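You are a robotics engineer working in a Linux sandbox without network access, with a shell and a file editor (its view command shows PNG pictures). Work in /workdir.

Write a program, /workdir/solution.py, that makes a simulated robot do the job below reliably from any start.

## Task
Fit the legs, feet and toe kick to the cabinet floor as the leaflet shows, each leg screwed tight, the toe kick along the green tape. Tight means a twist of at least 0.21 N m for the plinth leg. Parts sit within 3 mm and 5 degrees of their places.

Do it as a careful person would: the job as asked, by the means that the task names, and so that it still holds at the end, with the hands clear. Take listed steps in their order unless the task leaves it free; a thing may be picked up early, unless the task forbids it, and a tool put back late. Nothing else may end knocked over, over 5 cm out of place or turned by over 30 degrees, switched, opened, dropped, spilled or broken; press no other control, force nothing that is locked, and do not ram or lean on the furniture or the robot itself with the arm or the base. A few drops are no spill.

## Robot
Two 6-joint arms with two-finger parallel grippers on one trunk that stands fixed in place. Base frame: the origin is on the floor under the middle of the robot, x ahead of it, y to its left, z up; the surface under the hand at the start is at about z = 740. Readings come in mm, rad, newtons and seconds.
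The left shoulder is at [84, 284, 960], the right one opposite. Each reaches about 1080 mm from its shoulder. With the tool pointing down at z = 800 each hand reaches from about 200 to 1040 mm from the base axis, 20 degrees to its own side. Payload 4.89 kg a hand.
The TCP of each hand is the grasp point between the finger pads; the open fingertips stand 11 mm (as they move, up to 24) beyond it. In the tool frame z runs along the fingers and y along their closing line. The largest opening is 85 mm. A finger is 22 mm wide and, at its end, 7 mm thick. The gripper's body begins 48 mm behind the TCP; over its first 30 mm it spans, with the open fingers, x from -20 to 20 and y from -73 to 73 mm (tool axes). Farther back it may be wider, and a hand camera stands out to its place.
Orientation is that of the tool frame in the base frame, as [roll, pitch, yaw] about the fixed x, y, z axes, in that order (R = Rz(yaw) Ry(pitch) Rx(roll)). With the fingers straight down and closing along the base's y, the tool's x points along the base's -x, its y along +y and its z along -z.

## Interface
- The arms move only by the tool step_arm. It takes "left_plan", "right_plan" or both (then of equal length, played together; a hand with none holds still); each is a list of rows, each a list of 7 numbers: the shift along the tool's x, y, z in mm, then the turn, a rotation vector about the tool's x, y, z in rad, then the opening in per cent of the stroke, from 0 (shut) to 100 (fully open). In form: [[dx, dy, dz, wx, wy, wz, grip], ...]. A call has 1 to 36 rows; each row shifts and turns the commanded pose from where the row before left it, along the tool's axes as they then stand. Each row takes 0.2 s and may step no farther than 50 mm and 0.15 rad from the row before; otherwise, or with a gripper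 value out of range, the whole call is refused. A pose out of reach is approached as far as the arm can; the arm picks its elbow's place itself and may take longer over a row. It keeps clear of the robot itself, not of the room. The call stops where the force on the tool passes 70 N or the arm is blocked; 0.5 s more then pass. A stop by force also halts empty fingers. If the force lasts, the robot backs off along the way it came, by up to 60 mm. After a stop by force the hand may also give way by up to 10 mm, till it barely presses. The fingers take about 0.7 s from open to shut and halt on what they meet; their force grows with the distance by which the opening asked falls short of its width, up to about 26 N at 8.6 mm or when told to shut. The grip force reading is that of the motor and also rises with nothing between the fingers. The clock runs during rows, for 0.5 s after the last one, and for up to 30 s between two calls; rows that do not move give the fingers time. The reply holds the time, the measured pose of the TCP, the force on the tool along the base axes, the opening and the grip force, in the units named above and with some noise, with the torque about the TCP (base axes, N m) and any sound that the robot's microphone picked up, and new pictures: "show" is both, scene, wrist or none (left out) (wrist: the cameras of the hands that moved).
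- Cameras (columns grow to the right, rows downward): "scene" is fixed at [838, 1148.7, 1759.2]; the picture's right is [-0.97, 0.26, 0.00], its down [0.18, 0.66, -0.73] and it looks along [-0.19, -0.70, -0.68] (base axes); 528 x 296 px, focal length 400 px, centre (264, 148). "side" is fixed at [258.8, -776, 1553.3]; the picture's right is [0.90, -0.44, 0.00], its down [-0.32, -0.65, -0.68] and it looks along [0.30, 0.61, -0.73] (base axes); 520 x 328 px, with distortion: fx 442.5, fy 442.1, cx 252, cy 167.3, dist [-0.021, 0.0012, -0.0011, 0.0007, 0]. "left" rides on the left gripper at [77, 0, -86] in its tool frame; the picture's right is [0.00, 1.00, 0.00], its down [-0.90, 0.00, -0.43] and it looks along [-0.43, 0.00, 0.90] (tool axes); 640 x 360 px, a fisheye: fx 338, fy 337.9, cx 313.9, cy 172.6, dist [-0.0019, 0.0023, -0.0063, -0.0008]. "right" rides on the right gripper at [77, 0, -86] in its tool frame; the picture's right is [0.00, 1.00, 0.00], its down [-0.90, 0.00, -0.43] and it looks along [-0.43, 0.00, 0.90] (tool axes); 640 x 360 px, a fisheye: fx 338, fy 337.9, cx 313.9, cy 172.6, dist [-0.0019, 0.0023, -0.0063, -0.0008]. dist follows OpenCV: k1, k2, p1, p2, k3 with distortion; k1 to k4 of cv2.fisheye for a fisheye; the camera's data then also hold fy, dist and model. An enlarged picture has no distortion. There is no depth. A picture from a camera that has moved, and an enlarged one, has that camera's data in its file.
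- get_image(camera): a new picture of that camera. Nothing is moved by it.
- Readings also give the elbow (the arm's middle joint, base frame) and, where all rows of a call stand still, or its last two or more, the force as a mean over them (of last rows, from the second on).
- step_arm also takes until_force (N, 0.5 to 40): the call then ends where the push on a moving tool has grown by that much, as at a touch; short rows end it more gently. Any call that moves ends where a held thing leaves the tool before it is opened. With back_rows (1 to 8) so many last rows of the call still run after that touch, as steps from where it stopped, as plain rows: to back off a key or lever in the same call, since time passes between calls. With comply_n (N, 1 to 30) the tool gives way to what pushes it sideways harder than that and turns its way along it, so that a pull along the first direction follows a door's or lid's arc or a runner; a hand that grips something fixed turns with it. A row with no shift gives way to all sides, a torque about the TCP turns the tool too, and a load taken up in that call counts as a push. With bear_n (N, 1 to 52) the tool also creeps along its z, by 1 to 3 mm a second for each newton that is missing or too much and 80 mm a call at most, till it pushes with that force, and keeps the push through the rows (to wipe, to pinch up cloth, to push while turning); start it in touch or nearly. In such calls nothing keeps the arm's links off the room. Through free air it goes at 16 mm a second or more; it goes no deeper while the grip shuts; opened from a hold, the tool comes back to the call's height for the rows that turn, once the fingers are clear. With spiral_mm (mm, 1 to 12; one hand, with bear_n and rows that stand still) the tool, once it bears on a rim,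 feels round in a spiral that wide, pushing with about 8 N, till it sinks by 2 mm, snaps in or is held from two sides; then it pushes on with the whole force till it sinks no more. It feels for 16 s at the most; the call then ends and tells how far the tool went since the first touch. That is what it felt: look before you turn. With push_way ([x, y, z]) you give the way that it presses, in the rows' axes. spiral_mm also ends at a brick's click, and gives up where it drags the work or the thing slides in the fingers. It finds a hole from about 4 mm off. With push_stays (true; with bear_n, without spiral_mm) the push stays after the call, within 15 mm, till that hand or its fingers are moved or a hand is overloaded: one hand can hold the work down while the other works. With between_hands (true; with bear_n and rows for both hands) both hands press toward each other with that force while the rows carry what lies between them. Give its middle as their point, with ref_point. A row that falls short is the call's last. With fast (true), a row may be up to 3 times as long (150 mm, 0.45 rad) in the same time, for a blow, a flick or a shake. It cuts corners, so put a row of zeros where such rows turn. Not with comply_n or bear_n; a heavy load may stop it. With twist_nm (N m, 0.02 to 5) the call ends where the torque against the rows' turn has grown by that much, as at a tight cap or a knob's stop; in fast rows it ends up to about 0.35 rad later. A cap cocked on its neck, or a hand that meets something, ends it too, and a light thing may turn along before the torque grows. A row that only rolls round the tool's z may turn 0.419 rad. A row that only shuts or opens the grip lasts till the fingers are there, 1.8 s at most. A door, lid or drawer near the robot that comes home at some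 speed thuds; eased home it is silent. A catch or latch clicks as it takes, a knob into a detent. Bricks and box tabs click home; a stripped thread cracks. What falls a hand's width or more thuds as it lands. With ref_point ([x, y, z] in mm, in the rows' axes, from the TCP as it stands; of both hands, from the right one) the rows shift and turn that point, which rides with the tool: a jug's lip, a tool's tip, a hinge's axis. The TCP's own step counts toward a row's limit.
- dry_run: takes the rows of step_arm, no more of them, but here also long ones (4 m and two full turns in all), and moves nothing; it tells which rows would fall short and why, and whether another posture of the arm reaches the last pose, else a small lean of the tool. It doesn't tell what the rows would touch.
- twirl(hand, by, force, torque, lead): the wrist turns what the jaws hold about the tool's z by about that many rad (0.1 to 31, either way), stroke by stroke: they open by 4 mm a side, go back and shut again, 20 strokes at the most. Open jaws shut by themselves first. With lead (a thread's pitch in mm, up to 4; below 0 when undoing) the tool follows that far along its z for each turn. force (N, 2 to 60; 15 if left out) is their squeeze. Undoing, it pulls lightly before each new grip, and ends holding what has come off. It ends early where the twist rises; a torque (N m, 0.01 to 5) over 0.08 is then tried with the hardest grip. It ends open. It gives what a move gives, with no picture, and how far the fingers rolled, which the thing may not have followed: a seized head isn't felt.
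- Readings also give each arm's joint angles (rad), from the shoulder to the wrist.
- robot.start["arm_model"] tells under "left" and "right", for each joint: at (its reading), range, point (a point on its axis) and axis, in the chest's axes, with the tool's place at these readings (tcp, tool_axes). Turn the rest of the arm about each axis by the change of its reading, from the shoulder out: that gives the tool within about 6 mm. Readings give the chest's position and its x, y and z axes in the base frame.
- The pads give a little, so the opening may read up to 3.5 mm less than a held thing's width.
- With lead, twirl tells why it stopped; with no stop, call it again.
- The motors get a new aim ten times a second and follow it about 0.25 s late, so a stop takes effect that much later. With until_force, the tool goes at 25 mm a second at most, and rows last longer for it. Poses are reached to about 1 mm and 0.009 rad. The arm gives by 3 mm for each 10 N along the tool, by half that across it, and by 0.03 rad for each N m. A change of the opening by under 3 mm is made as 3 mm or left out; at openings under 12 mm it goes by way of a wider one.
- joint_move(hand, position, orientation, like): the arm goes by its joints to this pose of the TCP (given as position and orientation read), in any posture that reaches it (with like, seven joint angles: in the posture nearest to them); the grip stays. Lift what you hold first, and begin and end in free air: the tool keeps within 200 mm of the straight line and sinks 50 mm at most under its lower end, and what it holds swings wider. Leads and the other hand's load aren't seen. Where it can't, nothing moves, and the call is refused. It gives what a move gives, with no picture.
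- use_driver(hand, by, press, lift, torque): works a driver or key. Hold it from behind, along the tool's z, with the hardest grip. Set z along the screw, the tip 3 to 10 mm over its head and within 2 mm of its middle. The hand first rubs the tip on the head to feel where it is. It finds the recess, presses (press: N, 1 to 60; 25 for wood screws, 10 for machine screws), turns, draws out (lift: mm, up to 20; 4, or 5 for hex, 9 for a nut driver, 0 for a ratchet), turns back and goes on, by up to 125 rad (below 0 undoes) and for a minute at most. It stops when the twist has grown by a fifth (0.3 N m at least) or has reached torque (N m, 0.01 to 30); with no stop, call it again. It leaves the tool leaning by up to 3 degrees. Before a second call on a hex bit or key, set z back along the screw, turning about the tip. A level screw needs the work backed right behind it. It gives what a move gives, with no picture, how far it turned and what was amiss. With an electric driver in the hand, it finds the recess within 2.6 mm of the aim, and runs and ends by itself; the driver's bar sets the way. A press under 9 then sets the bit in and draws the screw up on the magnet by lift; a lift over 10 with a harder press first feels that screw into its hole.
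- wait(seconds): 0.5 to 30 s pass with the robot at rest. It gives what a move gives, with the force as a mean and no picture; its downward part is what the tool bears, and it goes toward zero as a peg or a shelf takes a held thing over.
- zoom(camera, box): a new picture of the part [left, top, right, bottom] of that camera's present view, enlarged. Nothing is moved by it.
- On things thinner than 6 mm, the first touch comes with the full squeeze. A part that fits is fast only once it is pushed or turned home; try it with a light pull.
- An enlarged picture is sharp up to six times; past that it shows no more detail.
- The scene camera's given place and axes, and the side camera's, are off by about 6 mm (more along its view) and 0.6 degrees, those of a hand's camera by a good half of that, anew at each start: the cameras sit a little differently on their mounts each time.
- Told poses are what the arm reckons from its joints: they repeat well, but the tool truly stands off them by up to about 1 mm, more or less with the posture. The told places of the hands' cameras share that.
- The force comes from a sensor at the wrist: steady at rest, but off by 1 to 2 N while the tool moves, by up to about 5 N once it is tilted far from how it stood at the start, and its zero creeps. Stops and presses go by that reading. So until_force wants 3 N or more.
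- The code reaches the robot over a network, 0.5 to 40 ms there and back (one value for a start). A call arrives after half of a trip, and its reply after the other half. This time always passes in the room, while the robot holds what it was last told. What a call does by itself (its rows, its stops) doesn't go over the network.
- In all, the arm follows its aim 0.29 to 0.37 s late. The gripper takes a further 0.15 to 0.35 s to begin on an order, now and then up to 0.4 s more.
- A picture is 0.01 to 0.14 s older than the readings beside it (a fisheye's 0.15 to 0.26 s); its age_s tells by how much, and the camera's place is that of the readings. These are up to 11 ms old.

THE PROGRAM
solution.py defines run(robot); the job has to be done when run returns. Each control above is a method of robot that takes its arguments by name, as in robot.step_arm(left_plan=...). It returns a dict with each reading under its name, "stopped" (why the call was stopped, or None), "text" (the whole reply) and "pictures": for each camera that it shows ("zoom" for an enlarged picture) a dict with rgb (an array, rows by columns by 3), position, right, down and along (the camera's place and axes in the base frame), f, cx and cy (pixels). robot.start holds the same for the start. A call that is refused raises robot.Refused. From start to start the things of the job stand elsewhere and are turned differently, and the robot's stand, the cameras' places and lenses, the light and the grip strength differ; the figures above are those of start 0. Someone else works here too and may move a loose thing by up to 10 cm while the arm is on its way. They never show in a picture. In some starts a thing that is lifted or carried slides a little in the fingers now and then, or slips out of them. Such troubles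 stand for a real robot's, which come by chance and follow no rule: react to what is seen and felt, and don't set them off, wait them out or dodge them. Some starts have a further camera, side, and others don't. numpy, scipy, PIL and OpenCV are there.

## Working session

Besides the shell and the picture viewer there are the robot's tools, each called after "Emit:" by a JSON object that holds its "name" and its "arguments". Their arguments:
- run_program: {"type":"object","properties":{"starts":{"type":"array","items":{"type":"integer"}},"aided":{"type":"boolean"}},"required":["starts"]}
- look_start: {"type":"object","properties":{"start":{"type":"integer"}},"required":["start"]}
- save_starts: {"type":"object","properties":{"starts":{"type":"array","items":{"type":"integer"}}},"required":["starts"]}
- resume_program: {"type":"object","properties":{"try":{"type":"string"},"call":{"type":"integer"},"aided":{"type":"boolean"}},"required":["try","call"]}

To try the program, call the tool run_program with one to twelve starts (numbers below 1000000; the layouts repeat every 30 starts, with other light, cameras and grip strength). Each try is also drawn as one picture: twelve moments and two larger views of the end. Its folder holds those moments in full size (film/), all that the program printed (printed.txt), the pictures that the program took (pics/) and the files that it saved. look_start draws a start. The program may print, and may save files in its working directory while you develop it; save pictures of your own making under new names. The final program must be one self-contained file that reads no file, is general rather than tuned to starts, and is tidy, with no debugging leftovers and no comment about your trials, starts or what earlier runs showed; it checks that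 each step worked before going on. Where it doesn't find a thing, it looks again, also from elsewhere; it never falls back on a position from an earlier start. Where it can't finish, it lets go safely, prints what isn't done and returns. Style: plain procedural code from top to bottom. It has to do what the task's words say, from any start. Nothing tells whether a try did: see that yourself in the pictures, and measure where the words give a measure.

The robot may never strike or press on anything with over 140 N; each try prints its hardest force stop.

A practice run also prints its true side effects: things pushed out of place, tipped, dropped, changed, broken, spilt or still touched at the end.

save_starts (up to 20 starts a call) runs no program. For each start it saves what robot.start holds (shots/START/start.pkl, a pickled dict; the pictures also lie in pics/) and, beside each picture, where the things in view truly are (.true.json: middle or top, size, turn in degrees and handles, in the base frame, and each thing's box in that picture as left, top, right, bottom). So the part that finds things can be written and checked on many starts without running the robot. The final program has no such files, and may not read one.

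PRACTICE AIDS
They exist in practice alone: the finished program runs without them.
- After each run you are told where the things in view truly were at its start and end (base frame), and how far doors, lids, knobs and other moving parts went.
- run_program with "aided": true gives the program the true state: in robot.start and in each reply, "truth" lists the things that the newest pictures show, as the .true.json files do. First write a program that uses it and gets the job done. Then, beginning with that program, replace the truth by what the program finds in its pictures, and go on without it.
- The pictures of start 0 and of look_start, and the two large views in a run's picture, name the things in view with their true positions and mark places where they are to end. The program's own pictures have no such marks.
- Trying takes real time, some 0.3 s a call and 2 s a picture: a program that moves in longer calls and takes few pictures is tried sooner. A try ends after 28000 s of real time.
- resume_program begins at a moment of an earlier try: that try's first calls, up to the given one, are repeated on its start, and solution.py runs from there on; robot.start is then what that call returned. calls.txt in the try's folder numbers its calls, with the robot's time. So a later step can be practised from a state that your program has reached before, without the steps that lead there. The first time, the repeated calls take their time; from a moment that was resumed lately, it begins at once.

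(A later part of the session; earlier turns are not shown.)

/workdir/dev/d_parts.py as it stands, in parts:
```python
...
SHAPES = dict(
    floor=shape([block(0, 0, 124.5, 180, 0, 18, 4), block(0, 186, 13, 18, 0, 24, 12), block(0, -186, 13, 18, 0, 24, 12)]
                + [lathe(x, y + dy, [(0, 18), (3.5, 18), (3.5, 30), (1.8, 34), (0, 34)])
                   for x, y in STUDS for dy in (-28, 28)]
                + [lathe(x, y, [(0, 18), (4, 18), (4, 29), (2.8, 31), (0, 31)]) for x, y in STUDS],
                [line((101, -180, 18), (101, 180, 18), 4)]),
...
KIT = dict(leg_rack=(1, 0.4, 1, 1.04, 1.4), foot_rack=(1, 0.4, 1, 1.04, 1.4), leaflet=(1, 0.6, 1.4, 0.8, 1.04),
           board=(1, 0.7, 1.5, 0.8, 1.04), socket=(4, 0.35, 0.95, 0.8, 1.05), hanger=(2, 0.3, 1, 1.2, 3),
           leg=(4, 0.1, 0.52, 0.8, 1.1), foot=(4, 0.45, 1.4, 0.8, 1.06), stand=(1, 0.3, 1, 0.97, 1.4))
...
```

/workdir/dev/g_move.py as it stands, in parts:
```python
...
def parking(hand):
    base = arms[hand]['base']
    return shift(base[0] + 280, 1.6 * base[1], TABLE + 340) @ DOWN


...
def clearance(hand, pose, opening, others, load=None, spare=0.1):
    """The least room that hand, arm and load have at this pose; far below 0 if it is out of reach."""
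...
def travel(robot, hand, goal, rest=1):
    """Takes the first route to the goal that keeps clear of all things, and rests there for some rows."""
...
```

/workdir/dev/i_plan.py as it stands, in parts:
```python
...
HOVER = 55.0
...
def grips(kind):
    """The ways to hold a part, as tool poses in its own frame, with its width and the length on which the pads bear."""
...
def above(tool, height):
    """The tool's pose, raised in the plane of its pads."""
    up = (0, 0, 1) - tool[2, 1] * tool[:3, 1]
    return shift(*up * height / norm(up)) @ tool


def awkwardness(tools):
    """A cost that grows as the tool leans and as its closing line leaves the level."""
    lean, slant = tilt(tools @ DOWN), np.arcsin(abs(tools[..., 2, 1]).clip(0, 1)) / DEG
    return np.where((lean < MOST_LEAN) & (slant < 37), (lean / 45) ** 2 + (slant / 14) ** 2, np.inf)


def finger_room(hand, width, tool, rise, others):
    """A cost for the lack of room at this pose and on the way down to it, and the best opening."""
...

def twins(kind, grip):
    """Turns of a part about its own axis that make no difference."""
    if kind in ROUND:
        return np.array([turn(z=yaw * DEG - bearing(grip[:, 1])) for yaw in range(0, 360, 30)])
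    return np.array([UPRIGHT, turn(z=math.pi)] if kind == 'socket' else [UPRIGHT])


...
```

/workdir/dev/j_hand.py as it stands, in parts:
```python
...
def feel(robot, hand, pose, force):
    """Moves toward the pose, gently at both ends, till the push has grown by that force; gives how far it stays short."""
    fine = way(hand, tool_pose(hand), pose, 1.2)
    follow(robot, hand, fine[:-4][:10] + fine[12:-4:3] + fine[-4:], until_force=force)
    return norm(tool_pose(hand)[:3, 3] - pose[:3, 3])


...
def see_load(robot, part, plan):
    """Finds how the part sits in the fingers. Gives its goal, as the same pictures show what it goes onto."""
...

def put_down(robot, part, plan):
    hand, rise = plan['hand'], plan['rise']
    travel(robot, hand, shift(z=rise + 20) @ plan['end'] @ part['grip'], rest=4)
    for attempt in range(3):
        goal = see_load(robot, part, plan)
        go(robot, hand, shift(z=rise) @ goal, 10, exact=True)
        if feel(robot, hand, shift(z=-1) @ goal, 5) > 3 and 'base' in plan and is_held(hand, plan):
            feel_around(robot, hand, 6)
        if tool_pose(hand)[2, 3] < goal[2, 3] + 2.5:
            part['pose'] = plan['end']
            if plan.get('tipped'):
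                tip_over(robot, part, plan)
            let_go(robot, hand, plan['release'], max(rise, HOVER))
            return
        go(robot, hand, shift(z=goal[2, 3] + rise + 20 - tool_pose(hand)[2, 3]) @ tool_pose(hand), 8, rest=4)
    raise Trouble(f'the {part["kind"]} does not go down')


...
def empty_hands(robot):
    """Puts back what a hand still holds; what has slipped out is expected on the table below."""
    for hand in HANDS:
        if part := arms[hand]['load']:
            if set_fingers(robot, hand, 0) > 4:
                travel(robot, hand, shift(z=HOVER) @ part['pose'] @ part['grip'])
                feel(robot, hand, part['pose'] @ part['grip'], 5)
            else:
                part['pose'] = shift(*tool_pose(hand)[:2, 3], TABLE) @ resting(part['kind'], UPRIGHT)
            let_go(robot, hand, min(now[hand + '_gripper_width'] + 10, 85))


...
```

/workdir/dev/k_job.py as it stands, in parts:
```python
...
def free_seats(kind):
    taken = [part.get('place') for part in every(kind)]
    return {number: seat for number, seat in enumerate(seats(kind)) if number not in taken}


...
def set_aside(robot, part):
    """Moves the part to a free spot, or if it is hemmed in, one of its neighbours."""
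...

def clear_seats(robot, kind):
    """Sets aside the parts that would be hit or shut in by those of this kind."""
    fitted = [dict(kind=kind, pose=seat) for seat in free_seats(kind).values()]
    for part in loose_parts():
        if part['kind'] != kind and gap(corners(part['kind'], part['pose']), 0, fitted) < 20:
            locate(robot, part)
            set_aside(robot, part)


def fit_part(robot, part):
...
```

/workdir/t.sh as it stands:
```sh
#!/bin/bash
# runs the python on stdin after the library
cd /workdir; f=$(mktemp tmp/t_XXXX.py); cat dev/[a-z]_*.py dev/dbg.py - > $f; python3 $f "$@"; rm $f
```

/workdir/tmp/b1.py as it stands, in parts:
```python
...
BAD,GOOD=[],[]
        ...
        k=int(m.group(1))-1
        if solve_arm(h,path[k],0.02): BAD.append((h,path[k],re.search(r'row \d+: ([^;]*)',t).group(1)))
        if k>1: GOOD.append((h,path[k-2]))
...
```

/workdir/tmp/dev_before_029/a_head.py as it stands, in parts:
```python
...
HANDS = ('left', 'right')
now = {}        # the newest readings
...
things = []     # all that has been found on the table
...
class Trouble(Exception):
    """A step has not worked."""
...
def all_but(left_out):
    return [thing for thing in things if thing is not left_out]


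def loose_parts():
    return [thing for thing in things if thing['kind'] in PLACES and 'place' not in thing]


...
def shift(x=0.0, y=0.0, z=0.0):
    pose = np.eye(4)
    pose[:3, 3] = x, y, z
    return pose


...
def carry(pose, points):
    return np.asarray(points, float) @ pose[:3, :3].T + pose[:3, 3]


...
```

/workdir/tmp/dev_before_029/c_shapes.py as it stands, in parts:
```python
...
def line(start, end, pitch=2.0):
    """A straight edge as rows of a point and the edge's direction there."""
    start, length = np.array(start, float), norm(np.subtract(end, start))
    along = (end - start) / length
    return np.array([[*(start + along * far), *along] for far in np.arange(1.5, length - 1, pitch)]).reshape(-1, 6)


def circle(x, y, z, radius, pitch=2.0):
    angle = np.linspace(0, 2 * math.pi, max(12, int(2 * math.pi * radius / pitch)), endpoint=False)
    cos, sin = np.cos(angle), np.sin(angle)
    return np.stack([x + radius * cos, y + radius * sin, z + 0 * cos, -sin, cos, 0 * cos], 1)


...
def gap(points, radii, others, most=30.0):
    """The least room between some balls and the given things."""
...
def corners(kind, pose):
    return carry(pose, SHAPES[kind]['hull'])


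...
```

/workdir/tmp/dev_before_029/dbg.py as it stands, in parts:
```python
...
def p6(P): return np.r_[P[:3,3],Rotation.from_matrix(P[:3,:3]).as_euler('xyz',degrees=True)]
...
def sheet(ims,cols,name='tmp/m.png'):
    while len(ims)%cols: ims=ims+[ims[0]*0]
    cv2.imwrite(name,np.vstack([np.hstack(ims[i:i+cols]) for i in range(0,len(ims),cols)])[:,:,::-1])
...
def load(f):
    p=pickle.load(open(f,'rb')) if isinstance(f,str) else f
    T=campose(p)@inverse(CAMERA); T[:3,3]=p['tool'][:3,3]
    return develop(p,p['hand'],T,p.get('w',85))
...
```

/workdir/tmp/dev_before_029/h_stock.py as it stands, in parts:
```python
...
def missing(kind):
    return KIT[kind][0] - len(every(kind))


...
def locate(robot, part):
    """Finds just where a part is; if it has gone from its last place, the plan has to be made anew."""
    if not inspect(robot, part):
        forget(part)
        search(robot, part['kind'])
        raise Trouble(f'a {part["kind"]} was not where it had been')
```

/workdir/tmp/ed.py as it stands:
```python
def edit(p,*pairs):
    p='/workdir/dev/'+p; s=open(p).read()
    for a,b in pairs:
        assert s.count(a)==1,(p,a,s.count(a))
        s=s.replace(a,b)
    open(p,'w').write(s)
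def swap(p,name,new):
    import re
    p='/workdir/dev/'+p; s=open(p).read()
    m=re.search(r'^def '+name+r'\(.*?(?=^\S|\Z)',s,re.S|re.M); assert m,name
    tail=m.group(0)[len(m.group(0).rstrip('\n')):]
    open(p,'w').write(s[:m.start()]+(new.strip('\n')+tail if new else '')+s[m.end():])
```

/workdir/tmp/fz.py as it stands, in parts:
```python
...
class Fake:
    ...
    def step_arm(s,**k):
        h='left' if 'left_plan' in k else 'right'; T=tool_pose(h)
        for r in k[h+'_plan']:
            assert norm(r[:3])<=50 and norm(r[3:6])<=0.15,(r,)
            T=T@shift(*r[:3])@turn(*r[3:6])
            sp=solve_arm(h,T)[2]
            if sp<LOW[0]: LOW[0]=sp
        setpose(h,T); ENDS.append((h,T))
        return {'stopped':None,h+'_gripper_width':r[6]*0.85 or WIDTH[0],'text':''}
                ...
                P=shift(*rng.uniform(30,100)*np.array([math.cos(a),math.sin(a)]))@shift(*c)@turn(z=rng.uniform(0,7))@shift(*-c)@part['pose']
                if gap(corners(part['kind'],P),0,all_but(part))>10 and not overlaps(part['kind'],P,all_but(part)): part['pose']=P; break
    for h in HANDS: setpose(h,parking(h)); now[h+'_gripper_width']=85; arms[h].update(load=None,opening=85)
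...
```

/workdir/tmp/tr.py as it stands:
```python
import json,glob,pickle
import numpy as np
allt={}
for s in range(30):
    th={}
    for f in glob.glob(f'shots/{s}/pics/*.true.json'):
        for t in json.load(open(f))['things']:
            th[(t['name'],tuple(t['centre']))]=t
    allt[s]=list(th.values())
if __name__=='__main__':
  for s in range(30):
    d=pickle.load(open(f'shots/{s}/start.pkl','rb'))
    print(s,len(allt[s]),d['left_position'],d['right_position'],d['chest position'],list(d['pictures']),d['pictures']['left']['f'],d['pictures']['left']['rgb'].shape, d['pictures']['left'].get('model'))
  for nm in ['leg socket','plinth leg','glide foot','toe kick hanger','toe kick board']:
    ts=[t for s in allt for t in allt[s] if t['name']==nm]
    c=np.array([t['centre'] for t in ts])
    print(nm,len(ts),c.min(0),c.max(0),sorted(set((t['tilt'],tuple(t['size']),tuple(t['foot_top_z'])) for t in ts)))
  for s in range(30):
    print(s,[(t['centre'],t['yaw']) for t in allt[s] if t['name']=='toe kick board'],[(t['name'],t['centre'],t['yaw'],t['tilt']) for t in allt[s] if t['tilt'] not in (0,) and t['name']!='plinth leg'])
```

```bash
cd /workdir && export OMP_NUM_THREADS=1; PYTHONPATH=tmp python3 - <<'E'
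from ed import *
edit('j_hand.py',
('''def put_down(robot, part, plan):''','''def can_set_down(hand, part, tool):
    width = now[hand + '_gripper_width']
    return all(clearance(hand, above(tool, height), width, all_but(part), spare=0) > -3 for height in (0, HOVER))


def put_down(robot, part, plan):'''),
('''        goal = see_load(robot, part, plan)
''','''        goal = see_load(robot, part, plan)
        if not can_set_down(hand, part, goal):
            raise Trouble(f'the {part["kind"]} has slid too far in the fingers')
'''),
('''                travel(robot, hand, shift(z=HOVER) @ part['pose'] @ part['grip'])
                feel(robot, hand, part['pose'] @ part['grip'], 5)
''','''                back = part['pose'] @ part['grip']
                if not can_set_down(hand, part, back):
                    back = part['pose'] @ part['tried'][-1]
                travel(robot, hand, shift(z=HOVER) @ back)
                feel(robot, hand, back, 5)
'''))
E
./t.sh <<'E'
for k in range(30):
    things[:]=pickle.load(open(f'tmp/things{k}.pkl','rb'))
    m={a:missing(a) for a in KIT if missing(a)}
    if m: print(k,m)
t,a,n=pickle.load(open('tmp/fz_1_8_1.pkl','rb')); things[:]=t; now.update(n)
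for t in things: print(t['kind'],p6(t['pose']),'place' in t, round(gap(corners(t['kind'],t['pose']),0,all_but(t),200)))
E
```

```text
9 {'board': 1}
21 {'board': 1}
27 {'board': 1}
floor [589.89  21.3  740.    -0.     0.01  -0.11] False 0
leaflet [855.39 -11.18 740.    -0.     0.     2.7 ] False 18
wall [1079.75   20.06  739.95   -0.      0.01   -0.03] False 200
leg_rack [ 733.06  344.04  740.      0.     -0.   -179.94] False 63
foot_rack [ 702.9  -286.5   740.     -0.      0.     -0.14] False 36
board [ 639.53 -418.99  744.08    0.      0.    -90.15] False 38
hanger [ 514.29 -327.73  740.     -0.     -0.     90.5 ] False 32
foot [ 578.94 -278.59  739.29    1.12    0.39 -118.72] False 27
foot [745.11 -41.71 739.69   1.28   0.59  -0.03] False 7
foot [ 832.07 -135.24  740.14   -0.14    0.1   161.19] False 14
foot [ 479.07 -577.49  739.21    0.28   -1.21  -84.22] False 127
stand [ 639.64 -418.56  740.      0.      0.     -0.14] False 1
socket [652.73 146.18 757.99   0.     0.    89.89] True 0
socket [ 528.25 -103.58  758.01    0.      0.     89.89] True 0
socket [528.73 146.42 758.     0.     0.    89.89] True 0
socket [ 652.25 -103.82  758.      0.      0.     89.89] True 0
leg [ 652.25 -103.82  763.      0.      0.     -0.11] True 0
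leg [652.73 146.18 762.99   0.     0.    -0.11] True 0
leg [ 528.25 -103.58  763.01    0.      0.     -0.11] True 0
leg [528.73 146.42 763.     0.     0.    -0.11] True 0
hanger [ 953.27 -265.48  740.      0.      0.    168.94] False 28
```

```bash
cd /workdir && export OMP_NUM_THREADS=1; A="0 1 2 3 4 5 6 7 8 10 11 12 13 14"; B="15 16 17 18 19 20 22 23 24 25 26 28 29"; (timeout 570 ./t.sh 1 $A < tmp/fz.py > tmp/fz1.txt 2>&1 & timeout 570 ./t.sh 3 $B < tmp/fz.py > tmp/fz2.txt 2>&1; wait); cat tmp/fz1.txt tmp/fz2.txt | cut -c1-500
```

```text
1 0 picks 18 left 0 spare 0.03 42 s [('the hanger has slid too far in the fingers', ['fit_next', 'fit_part', 'move_part', 'put_down'])]
1 1 picks 16 left 0 spare 0.07 24 s []
1 2 picks 15 left 0 spare 0.11 26 s []
1 3 picks 15 left 0 spare 0.08 34 s []
1 4 picks 15 left 0 spare 0.12 35 s []
1 5 picks 16 left 0 spare 0.12 27 s []
1 6 picks 15 left 0 spare 0.1 23 s []
1 7 picks 15 left 0 spare 0.09 24 s []
1 8 picks 9 left 6 spare 0.13 51 s [('there is no room to take hold of the hanger', ['assemble', 'fit_next', 'fit_part', 'set_aside']), ('there is no room to take hold of the hanger', ['assemble', 'fit_next', 'fit_part', 'set_aside']), ('there is no room to take hold of the hanger', ['assemble', 'fit_next', 'fit_part', 'set_aside']), ('there is no room to take hold of the hanger', ['assemble', 'fit_next', 'fit_part', 'set_aside']), ('there is no room to take hold of the hanger', ['assemble', 'fi
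1 10 picks 15 left 0 spare 0.08 25 s []
1 11 picks 18 left 0 spare 0.06 29 s [('the foot has slid too far in the fingers', ['clear_seats', 'set_aside', 'move_part', 'put_down'])]
1 12 picks 19 left 0 spare 0.1 33 s [('the socket has slid too far in the fingers', ['fit_next', 'fit_part', 'move_part', 'put_down']), ('the foot has slid too far in the fingers', ['fit_next', 'fit_part', 'move_part', 'put_down'])]
1 13 picks 16 left 0 spare 0.07 29 s [('the leg has slid too far in the fingers', ['fit_next', 'fit_part', 'move_part', 'put_down'])]
1 14 picks 16 left 0 spare 0.07 31 s []
3 15 picks 16 left 0 spare 0.09 20 s []
3 16 picks 16 left 0 spare 0.06 27 s [('the leg has slid too far in the fingers', ['fit_next', 'fit_part', 'move_part', 'put_down'])]
3 17 picks 17 left 0 spare 0.1 31 s [('the socket has slid too far in the fingers', ['fit_next', 'fit_part', 'move_part', 'put_down'])]
3 18 picks 18 left 0 spare 0.09 30 s [('the leg has slid too far in the fingers', ['fit_next', 'fit_part', 'move_part', 'put_down'])]
3 19 picks 16 left 0 spare 0.11 23 s []
3 20 picks 15 left 0 spare -1 26 s []
3 22 picks 16 left 0 spare 0.07 31 s []
3 23 picks 16 left 0 spare 0.09 31 s []
3 24 picks 15 left 0 spare 0.1 25 s []
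3 25 picks 17 left 0 spare 0.06 23 s []
3 26 picks 16 left 0 spare 0.04 28 s [('the leg has slid too far in the fingers', ['fit_next', 'fit_part', 'move_part', 'put_down'])]
3 28 picks 15 left 0 spare 0.05 27 s []
3 29 picks 15 left 0 spare 0.05 32 s []
```

```bash
cd /workdir && export OMP_NUM_THREADS=1; sed -i 's|            if sp<LOW\[0\]: LOW\[0\]=sp|            if sp<LOW[0]:\n                LOW[0]=sp\n                if sp<0: print("LOW",sp,h,p6(T),solve_arm(h,T)[0],[x.name for x in traceback.extract_stack()][-6:])|' tmp/fz.py; A="0 1 2 3 4 5 6 7 8 10 11 12 13 14"; B="15 16 17 18 19 20 22 23 24 25 26 28 29"; (timeout 570 ./t.sh 4 $A < tmp/fz.py > tmp/fz1.txt 2>&1 & timeout 570 ./t.sh 3 15 16 17 18 19 20 20 22 23 24 25 26 28 29 < tmp/fz.py > tmp/fz2.txt 2>&1; wait); cat tmp/fz1.txt tmp/fz2.txt | cut -c1-400
```

```text
4 0 picks 16 left 0 spare 0.1 36 s [('the leg has slid too far in the fingers', ['fit_next', 'fit_part', 'move_part', 'put_down'])]
4 1 picks 16 left 0 spare 0.07 24 s []
4 2 picks 17 left 0 spare 0.09 35 s []
4 3 picks 8 left 8 spare 0.13 27 s [('the socket has slid too far in the fingers', ['fit_next', 'fit_part', 'move_part', 'put_down']), ('there is no room to take hold of the leg', ['assemble', 'fit_next', 'fit_part', 'set_aside']), ('there is no room to take hold of the leg', ['assemble', 'fit_next', 'fit_part', 'set_aside']), ('there is no room to take hold of the leg', ['assemble', 'fit_next', '
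4 4 picks 15 left 0 spare 0.11 32 s []
4 5 picks 18 left 0 spare 0.1 26 s []
4 6 picks 15 left 0 spare 0.1 24 s []
4 7 picks 16 left 0 spare 0.13 30 s []
4 8 picks 15 left 0 spare 0.13 22 s []
4 10 picks 18 left 0 spare 0.09 28 s [('the leg has slid too far in the fingers', ['fit_next', 'fit_part', 'move_part', 'put_down']), ('the leg has slid too far in the fingers', ['fit_next', 'fit_part', 'move_part', 'put_down'])]
4 11 picks 17 left 0 spare 0.1 26 s []
4 12 picks 14 left 1 spare 0.11 99 s [('there is no room to take hold of the foot', ['assemble', 'fit_next', 'fit_part', 'set_aside']), ('there is no room to take hold of the foot', ['assemble', 'fit_next', 'fit_part', 'set_aside']), ('there is no room to take hold of the foot', ['assemble', 'fit_next', 'fit_part', 'set_aside']), ('there is no room to take hold of the foot', ['assemble', 'fit_next
4 13 picks 15 left 0 spare 0.1 27 s []
4 14 picks 17 left 0 spare 0.1 27 s [('the leg has slid too far in the fingers', ['fit_next', 'fit_part', 'move_part', 'put_down'])]
3 15 picks 16 left 0 spare 0.09 21 s []
3 16 picks 16 left 0 spare 0.06 28 s [('the leg has slid too far in the fingers', ['fit_next', 'fit_part', 'move_part', 'put_down'])]
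3 17 picks 17 left 0 spare 0.1 32 s [('the socket has slid too far in the fingers', ['fit_next', 'fit_part', 'move_part', 'put_down'])]
3 18 picks 18 left 0 spare 0.09 29 s [('the leg has slid too far in the fingers', ['fit_next', 'fit_part', 'move_part', 'put_down'])]
3 19 picks 16 left 0 spare 0.11 20 s []
LOW -1 right [ 749.89  -56.3   892.99 -180.     28.38   31.45] [ 0.34  1.33  0.    0.85  1.47 -2.96] ['fit_part', 'move_part', 'put_down', 'go', 'follow', 'step_arm']
3 20 picks 15 left 0 spare -1 23 s []
3 20 picks 16 left 0 spare 0.06 24 s []
3 22 picks 16 left 0 spare 0.09 27 s []
3 23 picks 16 left 0 spare 0.08 28 s []
3 24 picks 15 left 0 spare 0.09 28 s []
3 25 picks 18 left 0 spare 0.04 22 s [('the foot has slid too far in the fingers', ['clear_seats', 'set_aside', 'move_part', 'put_down'])]
3 26 picks 16 left 0 spare 0.13 33 s []
3 28 picks 17 left 0 spare 0.1 35 s [('the leg has slid too far in the fingers', ['fit_next', 'fit_part', 'move_part', 'put_down']), ('the hanger has slid too far in the fingers', ['fit_next', 'fit_part', 'move_part', 'put_down'])]
3 29 picks 16 left 0 spare 0.03 26 s []
```

```bash
cd /workdir && export OMP_NUM_THREADS=1; cat >> dev/dbg.py <<'E'
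def topmap(mark=None,tools=()):
    im=np.full((700,1000,3),255,np.uint8)
    f=lambda p:(np.c_[500-p[:,1]*0.7,(1200-p[:,0])*0.7]).round().astype(int)
    for t in things:
        if t['kind']=='wall': cv2.line(im,*map(tuple,f(carry(t['pose'],[(0,-700,0),(0,700,0)])).tolist()),(0,0,0),2); continue
        for q in f(carry(t['pose'],SHAPES[t['kind']]['edges'][:,:3])): cv2.circle(im,tuple(q.tolist()),0,(255,0,0) if t is mark else (0,0,0),-1)
    return im
E
./t.sh <<'E'
ims=[]
for f,kind in (('1_8_1','hanger'),('4_3_2','leg'),('4_12_1','foot')):
    t,a,n=pickle.load(open(f'tmp/fz_{f}.pkl','rb')); things[:]=t; now.update(n)
    p=[p for p in loose_parts() if p['kind']==kind][-1]
    print(kind,p6(p['pose']),[(o['kind'],round(g)) for o in all_but(p) if (g:=gap(corners(kind,p['pose']),0,[o],100))<100])
    ims.append(topmap(p)[:550,100:900])
sheet(ims,2)
E
```

```text
hanger [ 953.27 -265.48  740.      0.      0.    168.94] [('leaflet', 28)]
leg [1114.14  299.3   756.   -174.04   90.    -77.27] [('leaflet', 82), ('wall', 43)]
foot [ 928.46  -59.29  739.59    0.      0.   -175.3 ] [('floor', 40), ('leaflet', 54), ('socket', 99), ('board', 42)]
```

View /workdir/tmp/m.png

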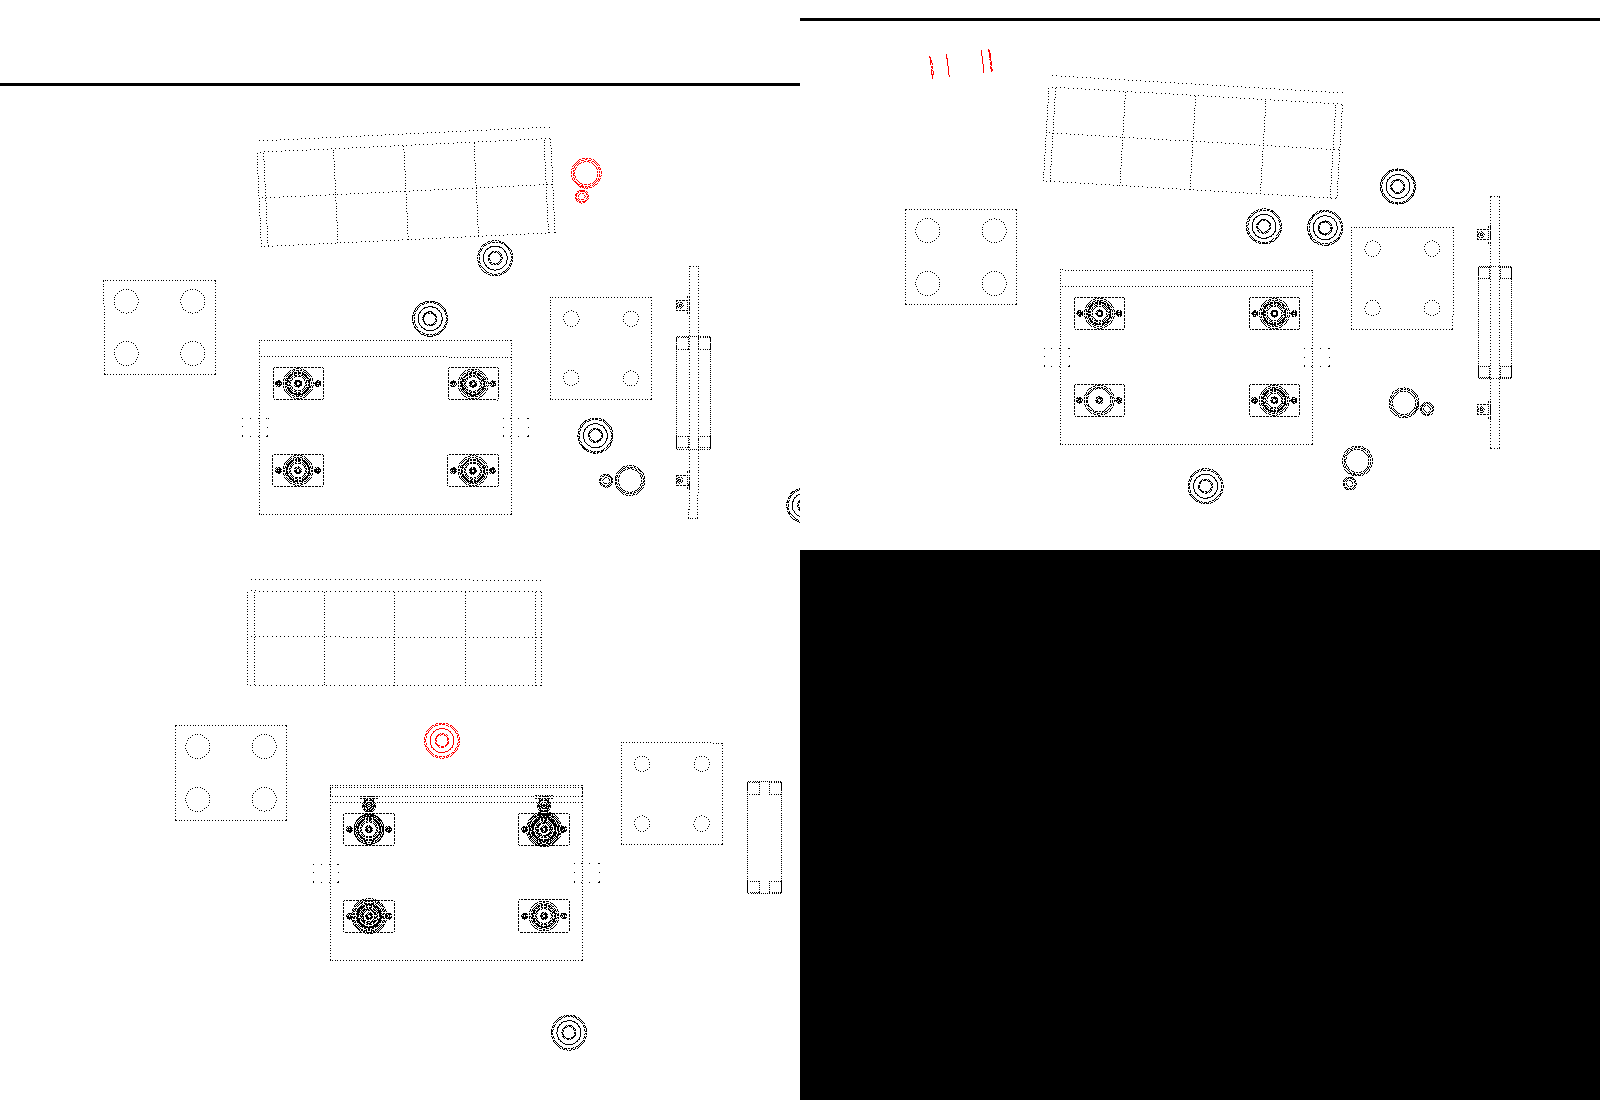

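```bash
cd /workdir && export OMP_NUM_THREADS=1; PYTHONPATH=tmp python3 - <<'E'
from ed import *
edit('j_hand.py',
('''def can_set_down(hand, part, tool):
    width = now[hand + '_gripper_width']
    return all(clearance(hand, above(tool, height), width, all_but(part), spare=0) > -3 for height in (0, HOVER))
''','''def can_set_down(hand, part, tool, rise):
    width = now[hand + '_gripper_width']
    return all(clearance(hand, above(tool, height), width, all_but(part), spare=0) > -3 for height in (0, rise, HOVER))
'''),
('can_set_down(hand, part, goal):','can_set_down(hand, part, goal, rise + 20):'),
('can_set_down(hand, part, back):','can_set_down(hand, part, back, 20):'))
edit('i_plan.py',('''def twins(kind, grip):''','''def is_shut_in(part, others):
    """Whether these things leave neither hand an easy grip on the part."""
    tools, widths, _ = grips(part['kind'])
    return not any(finger_room(hand, width, tool, HOVER, others)[0] < 4
                   for tool, width in zip(part['pose'] @ tools, widths) if awkwardness(tool) < 2 for hand in HANDS)


def twins(kind, grip):'''))
swap('k_job.py','clear_seats','''def clear_seats(robot, kind):
    """Sets aside the parts that would be hit or shut in by those of this kind."""
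    fitted = [dict(kind=kind, pose=seat) for seat in free_seats(kind).values()]
    for part in [part for part in loose_parts() if part['kind'] != kind]:
        room = gap(corners(part['kind'], part['pose']), 0, fitted, 120)
        if room < 20 or room < 120 and is_shut_in(part, all_but(part) + fitted) and not is_shut_in(part, all_but(part)):
            locate(robot, part)
            set_aside(robot, part)
''')
E
./t.sh <<'E'
t,a,n=pickle.load(open(f'tmp/fz_4_12_1.pkl','rb')); things[:]=t; now.update(n)
p=loose_parts()[0]; t0=time.time()
print(is_shut_in(p,all_but(p)),time.time()-t0, is_shut_in(p,[o for o in all_but(p) if o['kind']!='board']),time.time()-t0)
E
sed -i "s/if gap(corners(part\['kind'\],P),0,all_but(part))>10 and/if P[0,3]<1020 and gap(corners(part['kind'],P),0,all_but(part))>10 and/" tmp/fz.py
A="0 1 2 3 4 5 6 7 8 10 11 12 13 14"; B="15 16 17 18 19 20 22 23 24 25 26 28 29"; (timeout 1500 ./t.sh 5 $A $B 12 12 3 3 < tmp/fz.py > tmp/fz1.txt 2>&1 & timeout 1500 ./t.sh 6 $B $A 12 12 8 8 < tmp/fz.py > tmp/fz2.txt 2>&1; wait); cat tmp/fz1.txt tmp/fz2.txt | sed "s/('the [a-z]* has slid too far[^)]*)/slid/g" | cut -c1-300
```

```text
False 0.05199170112609863 False 0.09135103225708008
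Still running in the background as job /tmp/bash_jobs.1000/4f8046528384 (pid 2445).
```

```bash
cd /workdir && export OMP_NUM_THREADS=1; cat /tmp/bash_jobs.1000/4f8046528384/stdout | grep -v "left 0"; grep -c "left 0" /tmp/bash_jobs.1000/4f8046528384/stdout; ./t.sh <<'E'
t,a,n=pickle.load(open(f'tmp/fz_4_12_1.pkl','rb')); things[:]=t; now.update(n)
for p in loose_parts():
    print(p6(p['pose']),is_shut_in(p,all_but(p)), is_shut_in(p,[o for o in all_but(p) if o['kind']!='board']))
E
```

```text
False 0.05199170112609863 False 0.09135103225708008
62
[ 511.4  -240.52  740.1     0.33    0.16  -87.37] False False
[ 928.46  -59.29  739.59    0.      0.   -175.3 ] True False
```

```bash
cd /workdir && export OMP_NUM_THREADS=1; (sed -n 1,13p tmp/b1.py | sed 's/if solve_arm(h,path\[k\],0.02)/if in_reach(h,path[k],0.02)/'; cat <<'E'
print(np.sort([clearance(h,P,50,[],None,0.02) for h,P,_ in BAD])[-12:])
print(np.mean([clearance(h,P,50,[],None,0.02)>0.7 for h,P in GOOD]), [clearance(h,parking(h),85,[]) for h in HANDS])
E
) | ./t.sh; ./mk.sh final; awk 'length>125{print FILENAME":"FNR": "length}' dev/[a-z]_*.py; cat dev/c_shapes.py dev/e_vision.py
```

```text
201 2000 Counter({"the arm would meet the robot's body": 200, 'the arm would meet the other arm': 1})
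[-4.81 -4.67 -4.26 -3.97 -3.68 -3.66 -3.13 -3.   -2.99 -2.49  0.94  2.71]
0.7155 [30, 30]
dev/f_search.py:10: 126
dev/g_move.py:17: 134
dev/g_move.py:96: 126
dev/g_move.py:221: 130
dev/h_stock.py:26: 132
dev/j_hand.py:55: 128

# ---------------------------------------------------------------- shapes

def line(start, end, pitch=2.0):
    """A straight edge as rows of a point and the edge's direction there."""
    start, length = np.array(start, float), norm(np.subtract(end, start))
    along = (end - start) / length
    return np.array([[*(start + along * far), *along] for far in np.arange(1.5, length - 1, pitch)]).reshape(-1, 6)


def circle(x, y, z, radius, pitch=2.0):
    angle = np.linspace(0, 2 * math.pi, max(12, int(2 * math.pi * radius / pitch)), endpoint=False)
    cos, sin = np.cos(angle), np.sin(angle)
    return np.stack([x + radius * cos, y + radius * sin, z + 0 * cos, -sin, cos, 0 * cos], 1)


def block(x, y, half_x, half_y, bottom, top, pitch=2.0):
    middle, half = np.array([x, y, (bottom + top) / 2]), np.array([half_x, half_y, (top - bottom) / 2])
    signs = np.array(list(itertools.product((-1, 1), repeat=3)))
    edges = [line(middle + half * sign, middle + half * (sign + 2 * axis), pitch)
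             for sign in signs for axis in np.eye(3) if sign @ axis < 0 and half @ axis > 3]
    return dict(middle=middle, half=half, edges=np.vstack(edges), hull=middle + half * signs, walls=[])


def rack(half_x, half_y, top, hole_x, hole_y, radius):
    """A block with four holes."""
    solid = block(0, 0, half_x, half_y, 0, top, 4)
    rims = [circle(x, y, top, radius, 3.5) for x in (-hole_x, hole_x) for y in (-hole_y, hole_y)]
    return dict(solid, edges=np.vstack([solid['edges'], *rims]), holes=(hole_x, hole_y, radius))


def lathe(x, y, profile, smooth=()):
    """An upright turned body from its convex (radius, height) profile, anticlockwise; smooth corners show no edge."""
    corner = np.array(profile, float)
    side = np.roll(corner, -1, 0) - corner
    real = (corner[:, 0] > 0) | (side[:, 0] != 0)
    normal = side[real, ::-1] * (1, -1) / norm(side[real])[:, None]
    return dict(middle=np.array([x, y, 0.0]), normal=normal, level=(normal * corner[real]).sum(1),
                edges=np.vstack([circle(x, y, z, r) for k, (r, z) in enumerate(profile) if r > 0 and k not in smooth]),
                hull=np.vstack([circle(x, y, z, r, 8)[:, :3] for r, z in profile if r > 0]),
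                walls=[(r, z, z + dz) for (r, z), (dr, dz) in zip(corner, side) if dr == 0 and dz > 0])


def easel(columns, rows, lean, depth):
    """A leaning card with the lines between its panels, and the room behind it."""
    up = np.array([math.cos(lean), 0, math.sin(lean)])
    wide, high = np.array([0, columns[-1], 0]), up * rows[-1]
    edges = [line(up * rows[0] + (0, y, 0), up * rows[-2] + (0, y, 0), 8) for y in columns]
    edges += [line(up * row - wide, up * row + wide, 6) for row in rows]
    hull = [corner + side for corner in (0 * up, high, (depth, 0, 0)) for side in (-wide, wide)]
    return dict(block(depth / 2, 0, depth / 2, wide[1], 0, high[2]), edges=np.vstack(edges), hull=np.array(hull),
                slope=np.array([-up[2], 0, up[0]]))


def shape(solids, marks=()):
    hull = np.vstack([solid['hull'] for solid in solids])
    return dict(solids=solids, edges=np.vstack([solid['edges'] for solid in solids] + list(marks)), hull=hull,
                middle=(hull.max(0) + hull.min(0)) / 2, half=(hull.max(0) - hull.min(0)) / 2)


def distance(kind, points):
    """From points in the shape's own frame to its surface, below 0 inside."""
    nearest = np.full(points.shape[:-1], 1e4)
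    for solid in SHAPES[kind]['solids']:
        x, y, z = (points[..., k] - solid['middle'][k] for k in range(3))
        if 'half' in solid:
            x, y, z = abs(x) - solid['half'][0], abs(y) - solid['half'][1], abs(z) - solid['half'][2]
            far = np.sqrt(np.maximum(x, 0) ** 2 + np.maximum(y, 0) ** 2 + np.maximum(z, 0) ** 2)
            far += np.minimum(np.maximum(np.maximum(x, y), z), 0)
        else:
            far = (np.stack([np.sqrt(x * x + y * y), z], -1) @ solid['normal'].T - solid['level']).max(-1)
        if 'holes' in solid:
            far = np.maximum(far, solid['holes'][2] - norm(abs(points[..., :2]) - solid['holes'][:2]))
        if 'slope' in solid:
            far = np.maximum(far, points @ solid['slope'])
        nearest = np.minimum(nearest, far)
    return nearest


def gap(points, radii, others, most=30.0):
    """The least room between some balls and the given things."""
    radii = np.broadcast_to(radii, len(points))
    for thing in others:
        local, form = carry(inverse(thing['pose']), points), SHAPES[thing['kind']]
        near = (abs(local - form['middle']) - form['half']).max(1) - radii < most
        if near.any():
            most = min(most, (distance(thing['kind'], local[near]) - radii[near]).min())
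    return most


def middle(kind, pose):
    return carry(pose, SHAPES[kind]['middle'])


def corners(kind, pose):
    return carry(pose, SHAPES[kind]['hull'])


def strayed(kind, pose, other):
    return norm(corners(kind, pose) - corners(kind, other)).max()


@functools.lru_cache(None)
def core(kind):
    """Points spread through the body of a shape."""
    form = SHAPES[kind]
    points = form['middle'] + form['half'] * np.random.default_rng(0).uniform(-1, 1, (4000, 3))
    return points[distance(kind, points) < -0.8][:200]


def resting(kind, attitude):
    """The pose in which a thing so turned rests on the plane z = 0, with its middle over the origin."""
    return shift(*-middle(kind, attitude)[:2], -corners(kind, attitude)[:, 2].min()) @ attitude


def visible_edges(kind, camera, hidden=None):
    """The edges and outlines that are seen from a point in the shape's own frame."""
    edges = [SHAPES[kind]['edges']]
    for solid in SHAPES[kind]['solids']:
        x, y, _ = solid['middle']
        away, toward = math.hypot(camera[0] - x, camera[1] - y), math.atan2(camera[1] - y, camera[0] - x)
        for (radius, low, high), side in itertools.product(solid['walls'], (-1, 1)):
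            if away > radius:
                angle = toward + side * math.acos(radius / away)
                spot = x + radius * math.cos(angle), y + radius * math.sin(angle)
                edges.append(line((*spot, low), (*spot, high), 1.5))
    edges = np.vstack(edges)
    rays = (camera - edges[:, :3]) / norm(camera - edges[:, :3])[:, None]
    seen = (distance(kind, edges[:, :3] + 0.6 * rays) > -0.02) & (abs((rays * edges[:, 3:]).sum(1)) < 0.96)
    edges, rays = edges[seen], rays[seen]
    sight = edges[:, None, :3] + rays[:, None] * (np.arange(1, 22) ** 1.45 + 0.5)[:, None]
    seen = distance(kind, sight).min(1) > -0.05
    for other, pose in hidden or ():
        seen &= distance(other, carry(pose, sight)).min(1) > -0.5
    return edges[seen]


# ---------------------------------------------------------------- pictures

CAMERA = shift(76.8, 0, -86) @ turn(y=-25.47 * DEG) @ turn(z=90 * DEG)


def finger_tip(opening):
    """How far the fingertips stand beyond the TCP."""
    return math.sqrt(57.15 ** 2 - (opening / 2 - 5) ** 2) - 32.8


def develop(picture, hand, tool, opening):
    image = cv2.GaussianBlur(picture['rgb'].astype(np.float32), (0, 0), 0.8)
    image = np.sqrt(image / np.percentile(image[::8, ::8], 75, axis=(0, 1)).clip(1).astype(np.float32))
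    view = dict(image=image, hand=hand, tool=tool, f=picture['f'],
                centre=np.array([picture['cx'], picture['cy']]) - 0.5, free=np.zeros(image.shape[:2], np.uint8))
    view['free'][4:-4, 4:-4] = 1
    inner, tip = opening / 2 - 0.7, finger_tip(opening) + 1
    for side in (-1, 1):
        for half, thick, back, front in ((12, 15, 40, 0), (20, 35, 70, 38)):
            box = itertools.product((-half, half), (side * inner, side * (inner + thick)), (tip - back, tip - front))
            blot(view['free'], view, carry(tool, list(box)))
    return view


def eye(view):
    return view['tool'] @ CAMERA @ arms[view['hand']]['mount']


def project(view, points):
    seen = carry(inverse(eye(view)), points)
    return seen[..., :2] / seen[..., 2:].clip(1) * view['f'] + view['centre']


def blot(mask, view, points):
    cv2.fillConvexPoly(mask, cv2.convexHull(project(view, points).round().clip(-9999, 9999).astype(np.int32)), 0)


def sample(image, pixels, mode=cv2.INTER_LINEAR):
    grid = pixels.astype(np.float32).reshape(len(pixels), -1, 2)
    return cv2.remap(image, grid, None, mode).reshape(pixels.shape[:-1] + image.shape[2:])


def outline(view, kind, pose, others=()):
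    """The edges that the camera would see of a thing at this pose: points, their pixels and the pixels' normals."""
    sight, size = np.linspace(middle(kind, pose), eye(view)[:3, 3], 20), norm(SHAPES[kind]['half'])
    hidden = [(other['kind'], inverse(other['pose']) @ pose) for other in others if gap(sight, size, [other]) < 0]
    edges = visible_edges(kind, carry(inverse(pose), eye(view)[:3, 3]), hidden)
    points = carry(pose, edges[:, :3])
    pixels = project(view, points)
    along = project(view, points + edges[:, 3:] @ pose[:3, :3].T) - pixels
    seen = in_sight(view, points)
    return points[seen], pixels[seen], along[seen, ::-1] * (1, -1) / norm(along[seen])[:, None]


def in_sight(view, points):
    """Which points lie in the picture and not behind a finger."""
    column, row = project(view, points).round().astype(int).T
    return view['free'][row.clip(0, view['free'].shape[0] - 1), column.clip(0, view['free'].shape[1] - 1)] > 0


def find_edges(view, pixels, normals, reach):
    """For each pixel, the way along its normal to the likeliest edge, and a weight from 0 to 1."""
    steps = np.arange(-reach - 2, reach + 3)
    grid = pixels[:, None] + steps[:, None] * normals[:, None]
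    aside = 1.5 * normals[:, None, ::-1] * (1, -1)
    one, mid, other = (sample(view['image'], grid + k * aside) for k in (-1, 0, 1))
    profile = (one + mid + other) / 3
    across = norm(profile[:, 2:] - profile[:, :-2]) / 2
    along = norm(other - one)[:, 2:-2] / 3
    before, here, after = across[:, :-2], across[:, 1:-1], across[:, 2:]
    worth = (here >= before) * (here > after) * (here > 2 * along) * here ** 2 / (here ** 2 + 0.015 ** 2)
    best = np.arange(len(pixels)), (worth * (1 - 0.6 * abs(steps[2:-2]) / reach)).argmax(1)
    bend = (2 * here - before - after)[best].clip(1e-6)
    return best[1] - reach + ((after - before)[best] / (2 * bend)).clip(-0.5, 0.5), worth[best]


def edge_terms(view, kind, pose, reach, others=()):
    """Edge points, the directions in which the picture pulls them, how far (mm), and their weights."""
    points, pixels, normals = outline(view, kind, pose, others)
    if len(points) == 0:
        return points, points, np.zeros(0), np.zeros(0)
    camera = eye(view)
    depth = (points - camera[:3, 3]) @ camera[:3, 2]
    scale = view['f'] / depth.mean()
    reach = max(2, round(reach * scale))
    miss, weight = find_edges(view, pixels, normals, reach)
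    slant = -((pixels - view['centre']) * normals).sum(1) / view['f']
    pull = np.column_stack([normals, slant]) @ camera[:3, :3].T * (view['f'] / depth / scale)[:, None]
    return points, pull, miss / scale, weight


def levers(points, pull, frame):
    """How the edge points follow small shifts and turns in the given frame."""
    return np.hstack([pull @ frame[:3, :3], np.cross(points - frame[:3, 3], pull) @ frame[:3, :3]])


def robust_step(lever, miss, weight, reach, slack, so_far):
    step = np.zeros(len(slack))
    for width in (reach, reach / 2, reach / 3, reach / 4):
        trust = weight / (1 + ((miss - lever @ step) / width) ** 2) ** 2
        step = np.linalg.solve(lever.T @ (lever * trust[:, None]) + np.diag(slack ** -2.0),
                               lever.T @ (miss * trust) - so_far / slack ** 2)
    return step


def fit(views, kind, pose, slack, reaches=(3, 2, 1, 0.7), axes=np.eye(4), others=()):
    """Moves the pose till its edges lie on the pictures'. Gives it with the share of its edges that were found.

    slack tells how freely it shifts along (mm) and turns about (degrees) the given axes.
    """
    slack, moved = np.array(slack) * (1, 1, 1, DEG, DEG, DEG), np.zeros(6)
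    for reach in reaches:
        terms = [edge_terms(view, kind, pose, reach, others) for view in views]
        points, pull, miss, weight = (np.concatenate(part) for part in zip(*terms))
        if len(points) < 20:
            return pose, 0.0
        frame = axes.copy()
        frame[:3, 3] = middle(kind, pose)
        lever = levers(points, pull, frame)
        step = robust_step(lever, miss, weight, reach, slack, moved)
        pose = frame @ shift(*step[:3]) @ turn(*step[3:]) @ inverse(frame) @ pose
        moved += step
    return pose, float(np.mean(np.minimum(2 * weight, 1) * (abs(miss - lever @ step) < reach)))


def calibrate(hand, views, floor):
    """Finds how the camera sits on the hand, together with the floor's pose, from views around the floor."""
    slack = np.array([3, 3, 4, 0.5 * DEG, 0.5 * DEG, 0.5 * DEG, 20, 20, 0.3, 1e-6, 1e-6, 5 * DEG])
    moved = np.zeros(12)
    for reach in (9, 7, 5, 3, 2, 1.5, 1.5):
        terms = []
        for view in views:
            points, pull, miss, weight = edge_terms(view, 'floor', floor, reach)
            terms.append((np.hstack([-levers(points, pull, eye(view)), levers(points, pull, floor)]), miss, weight))
        lever, miss, weight = (np.concatenate(part) for part in zip(*terms))
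        step = robust_step(lever, miss, weight, reach + 1.5, slack, moved)
        arms[hand]['mount'] = arms[hand]['mount'] @ shift(*step[:3]) @ turn(*step[3:6])
        floor = floor @ shift(*step[6:9]) @ turn(*step[9:])
        moved += step
    return floor, float(np.mean(np.minimum(2 * weight, 1) * (abs(miss) < reach)))
```

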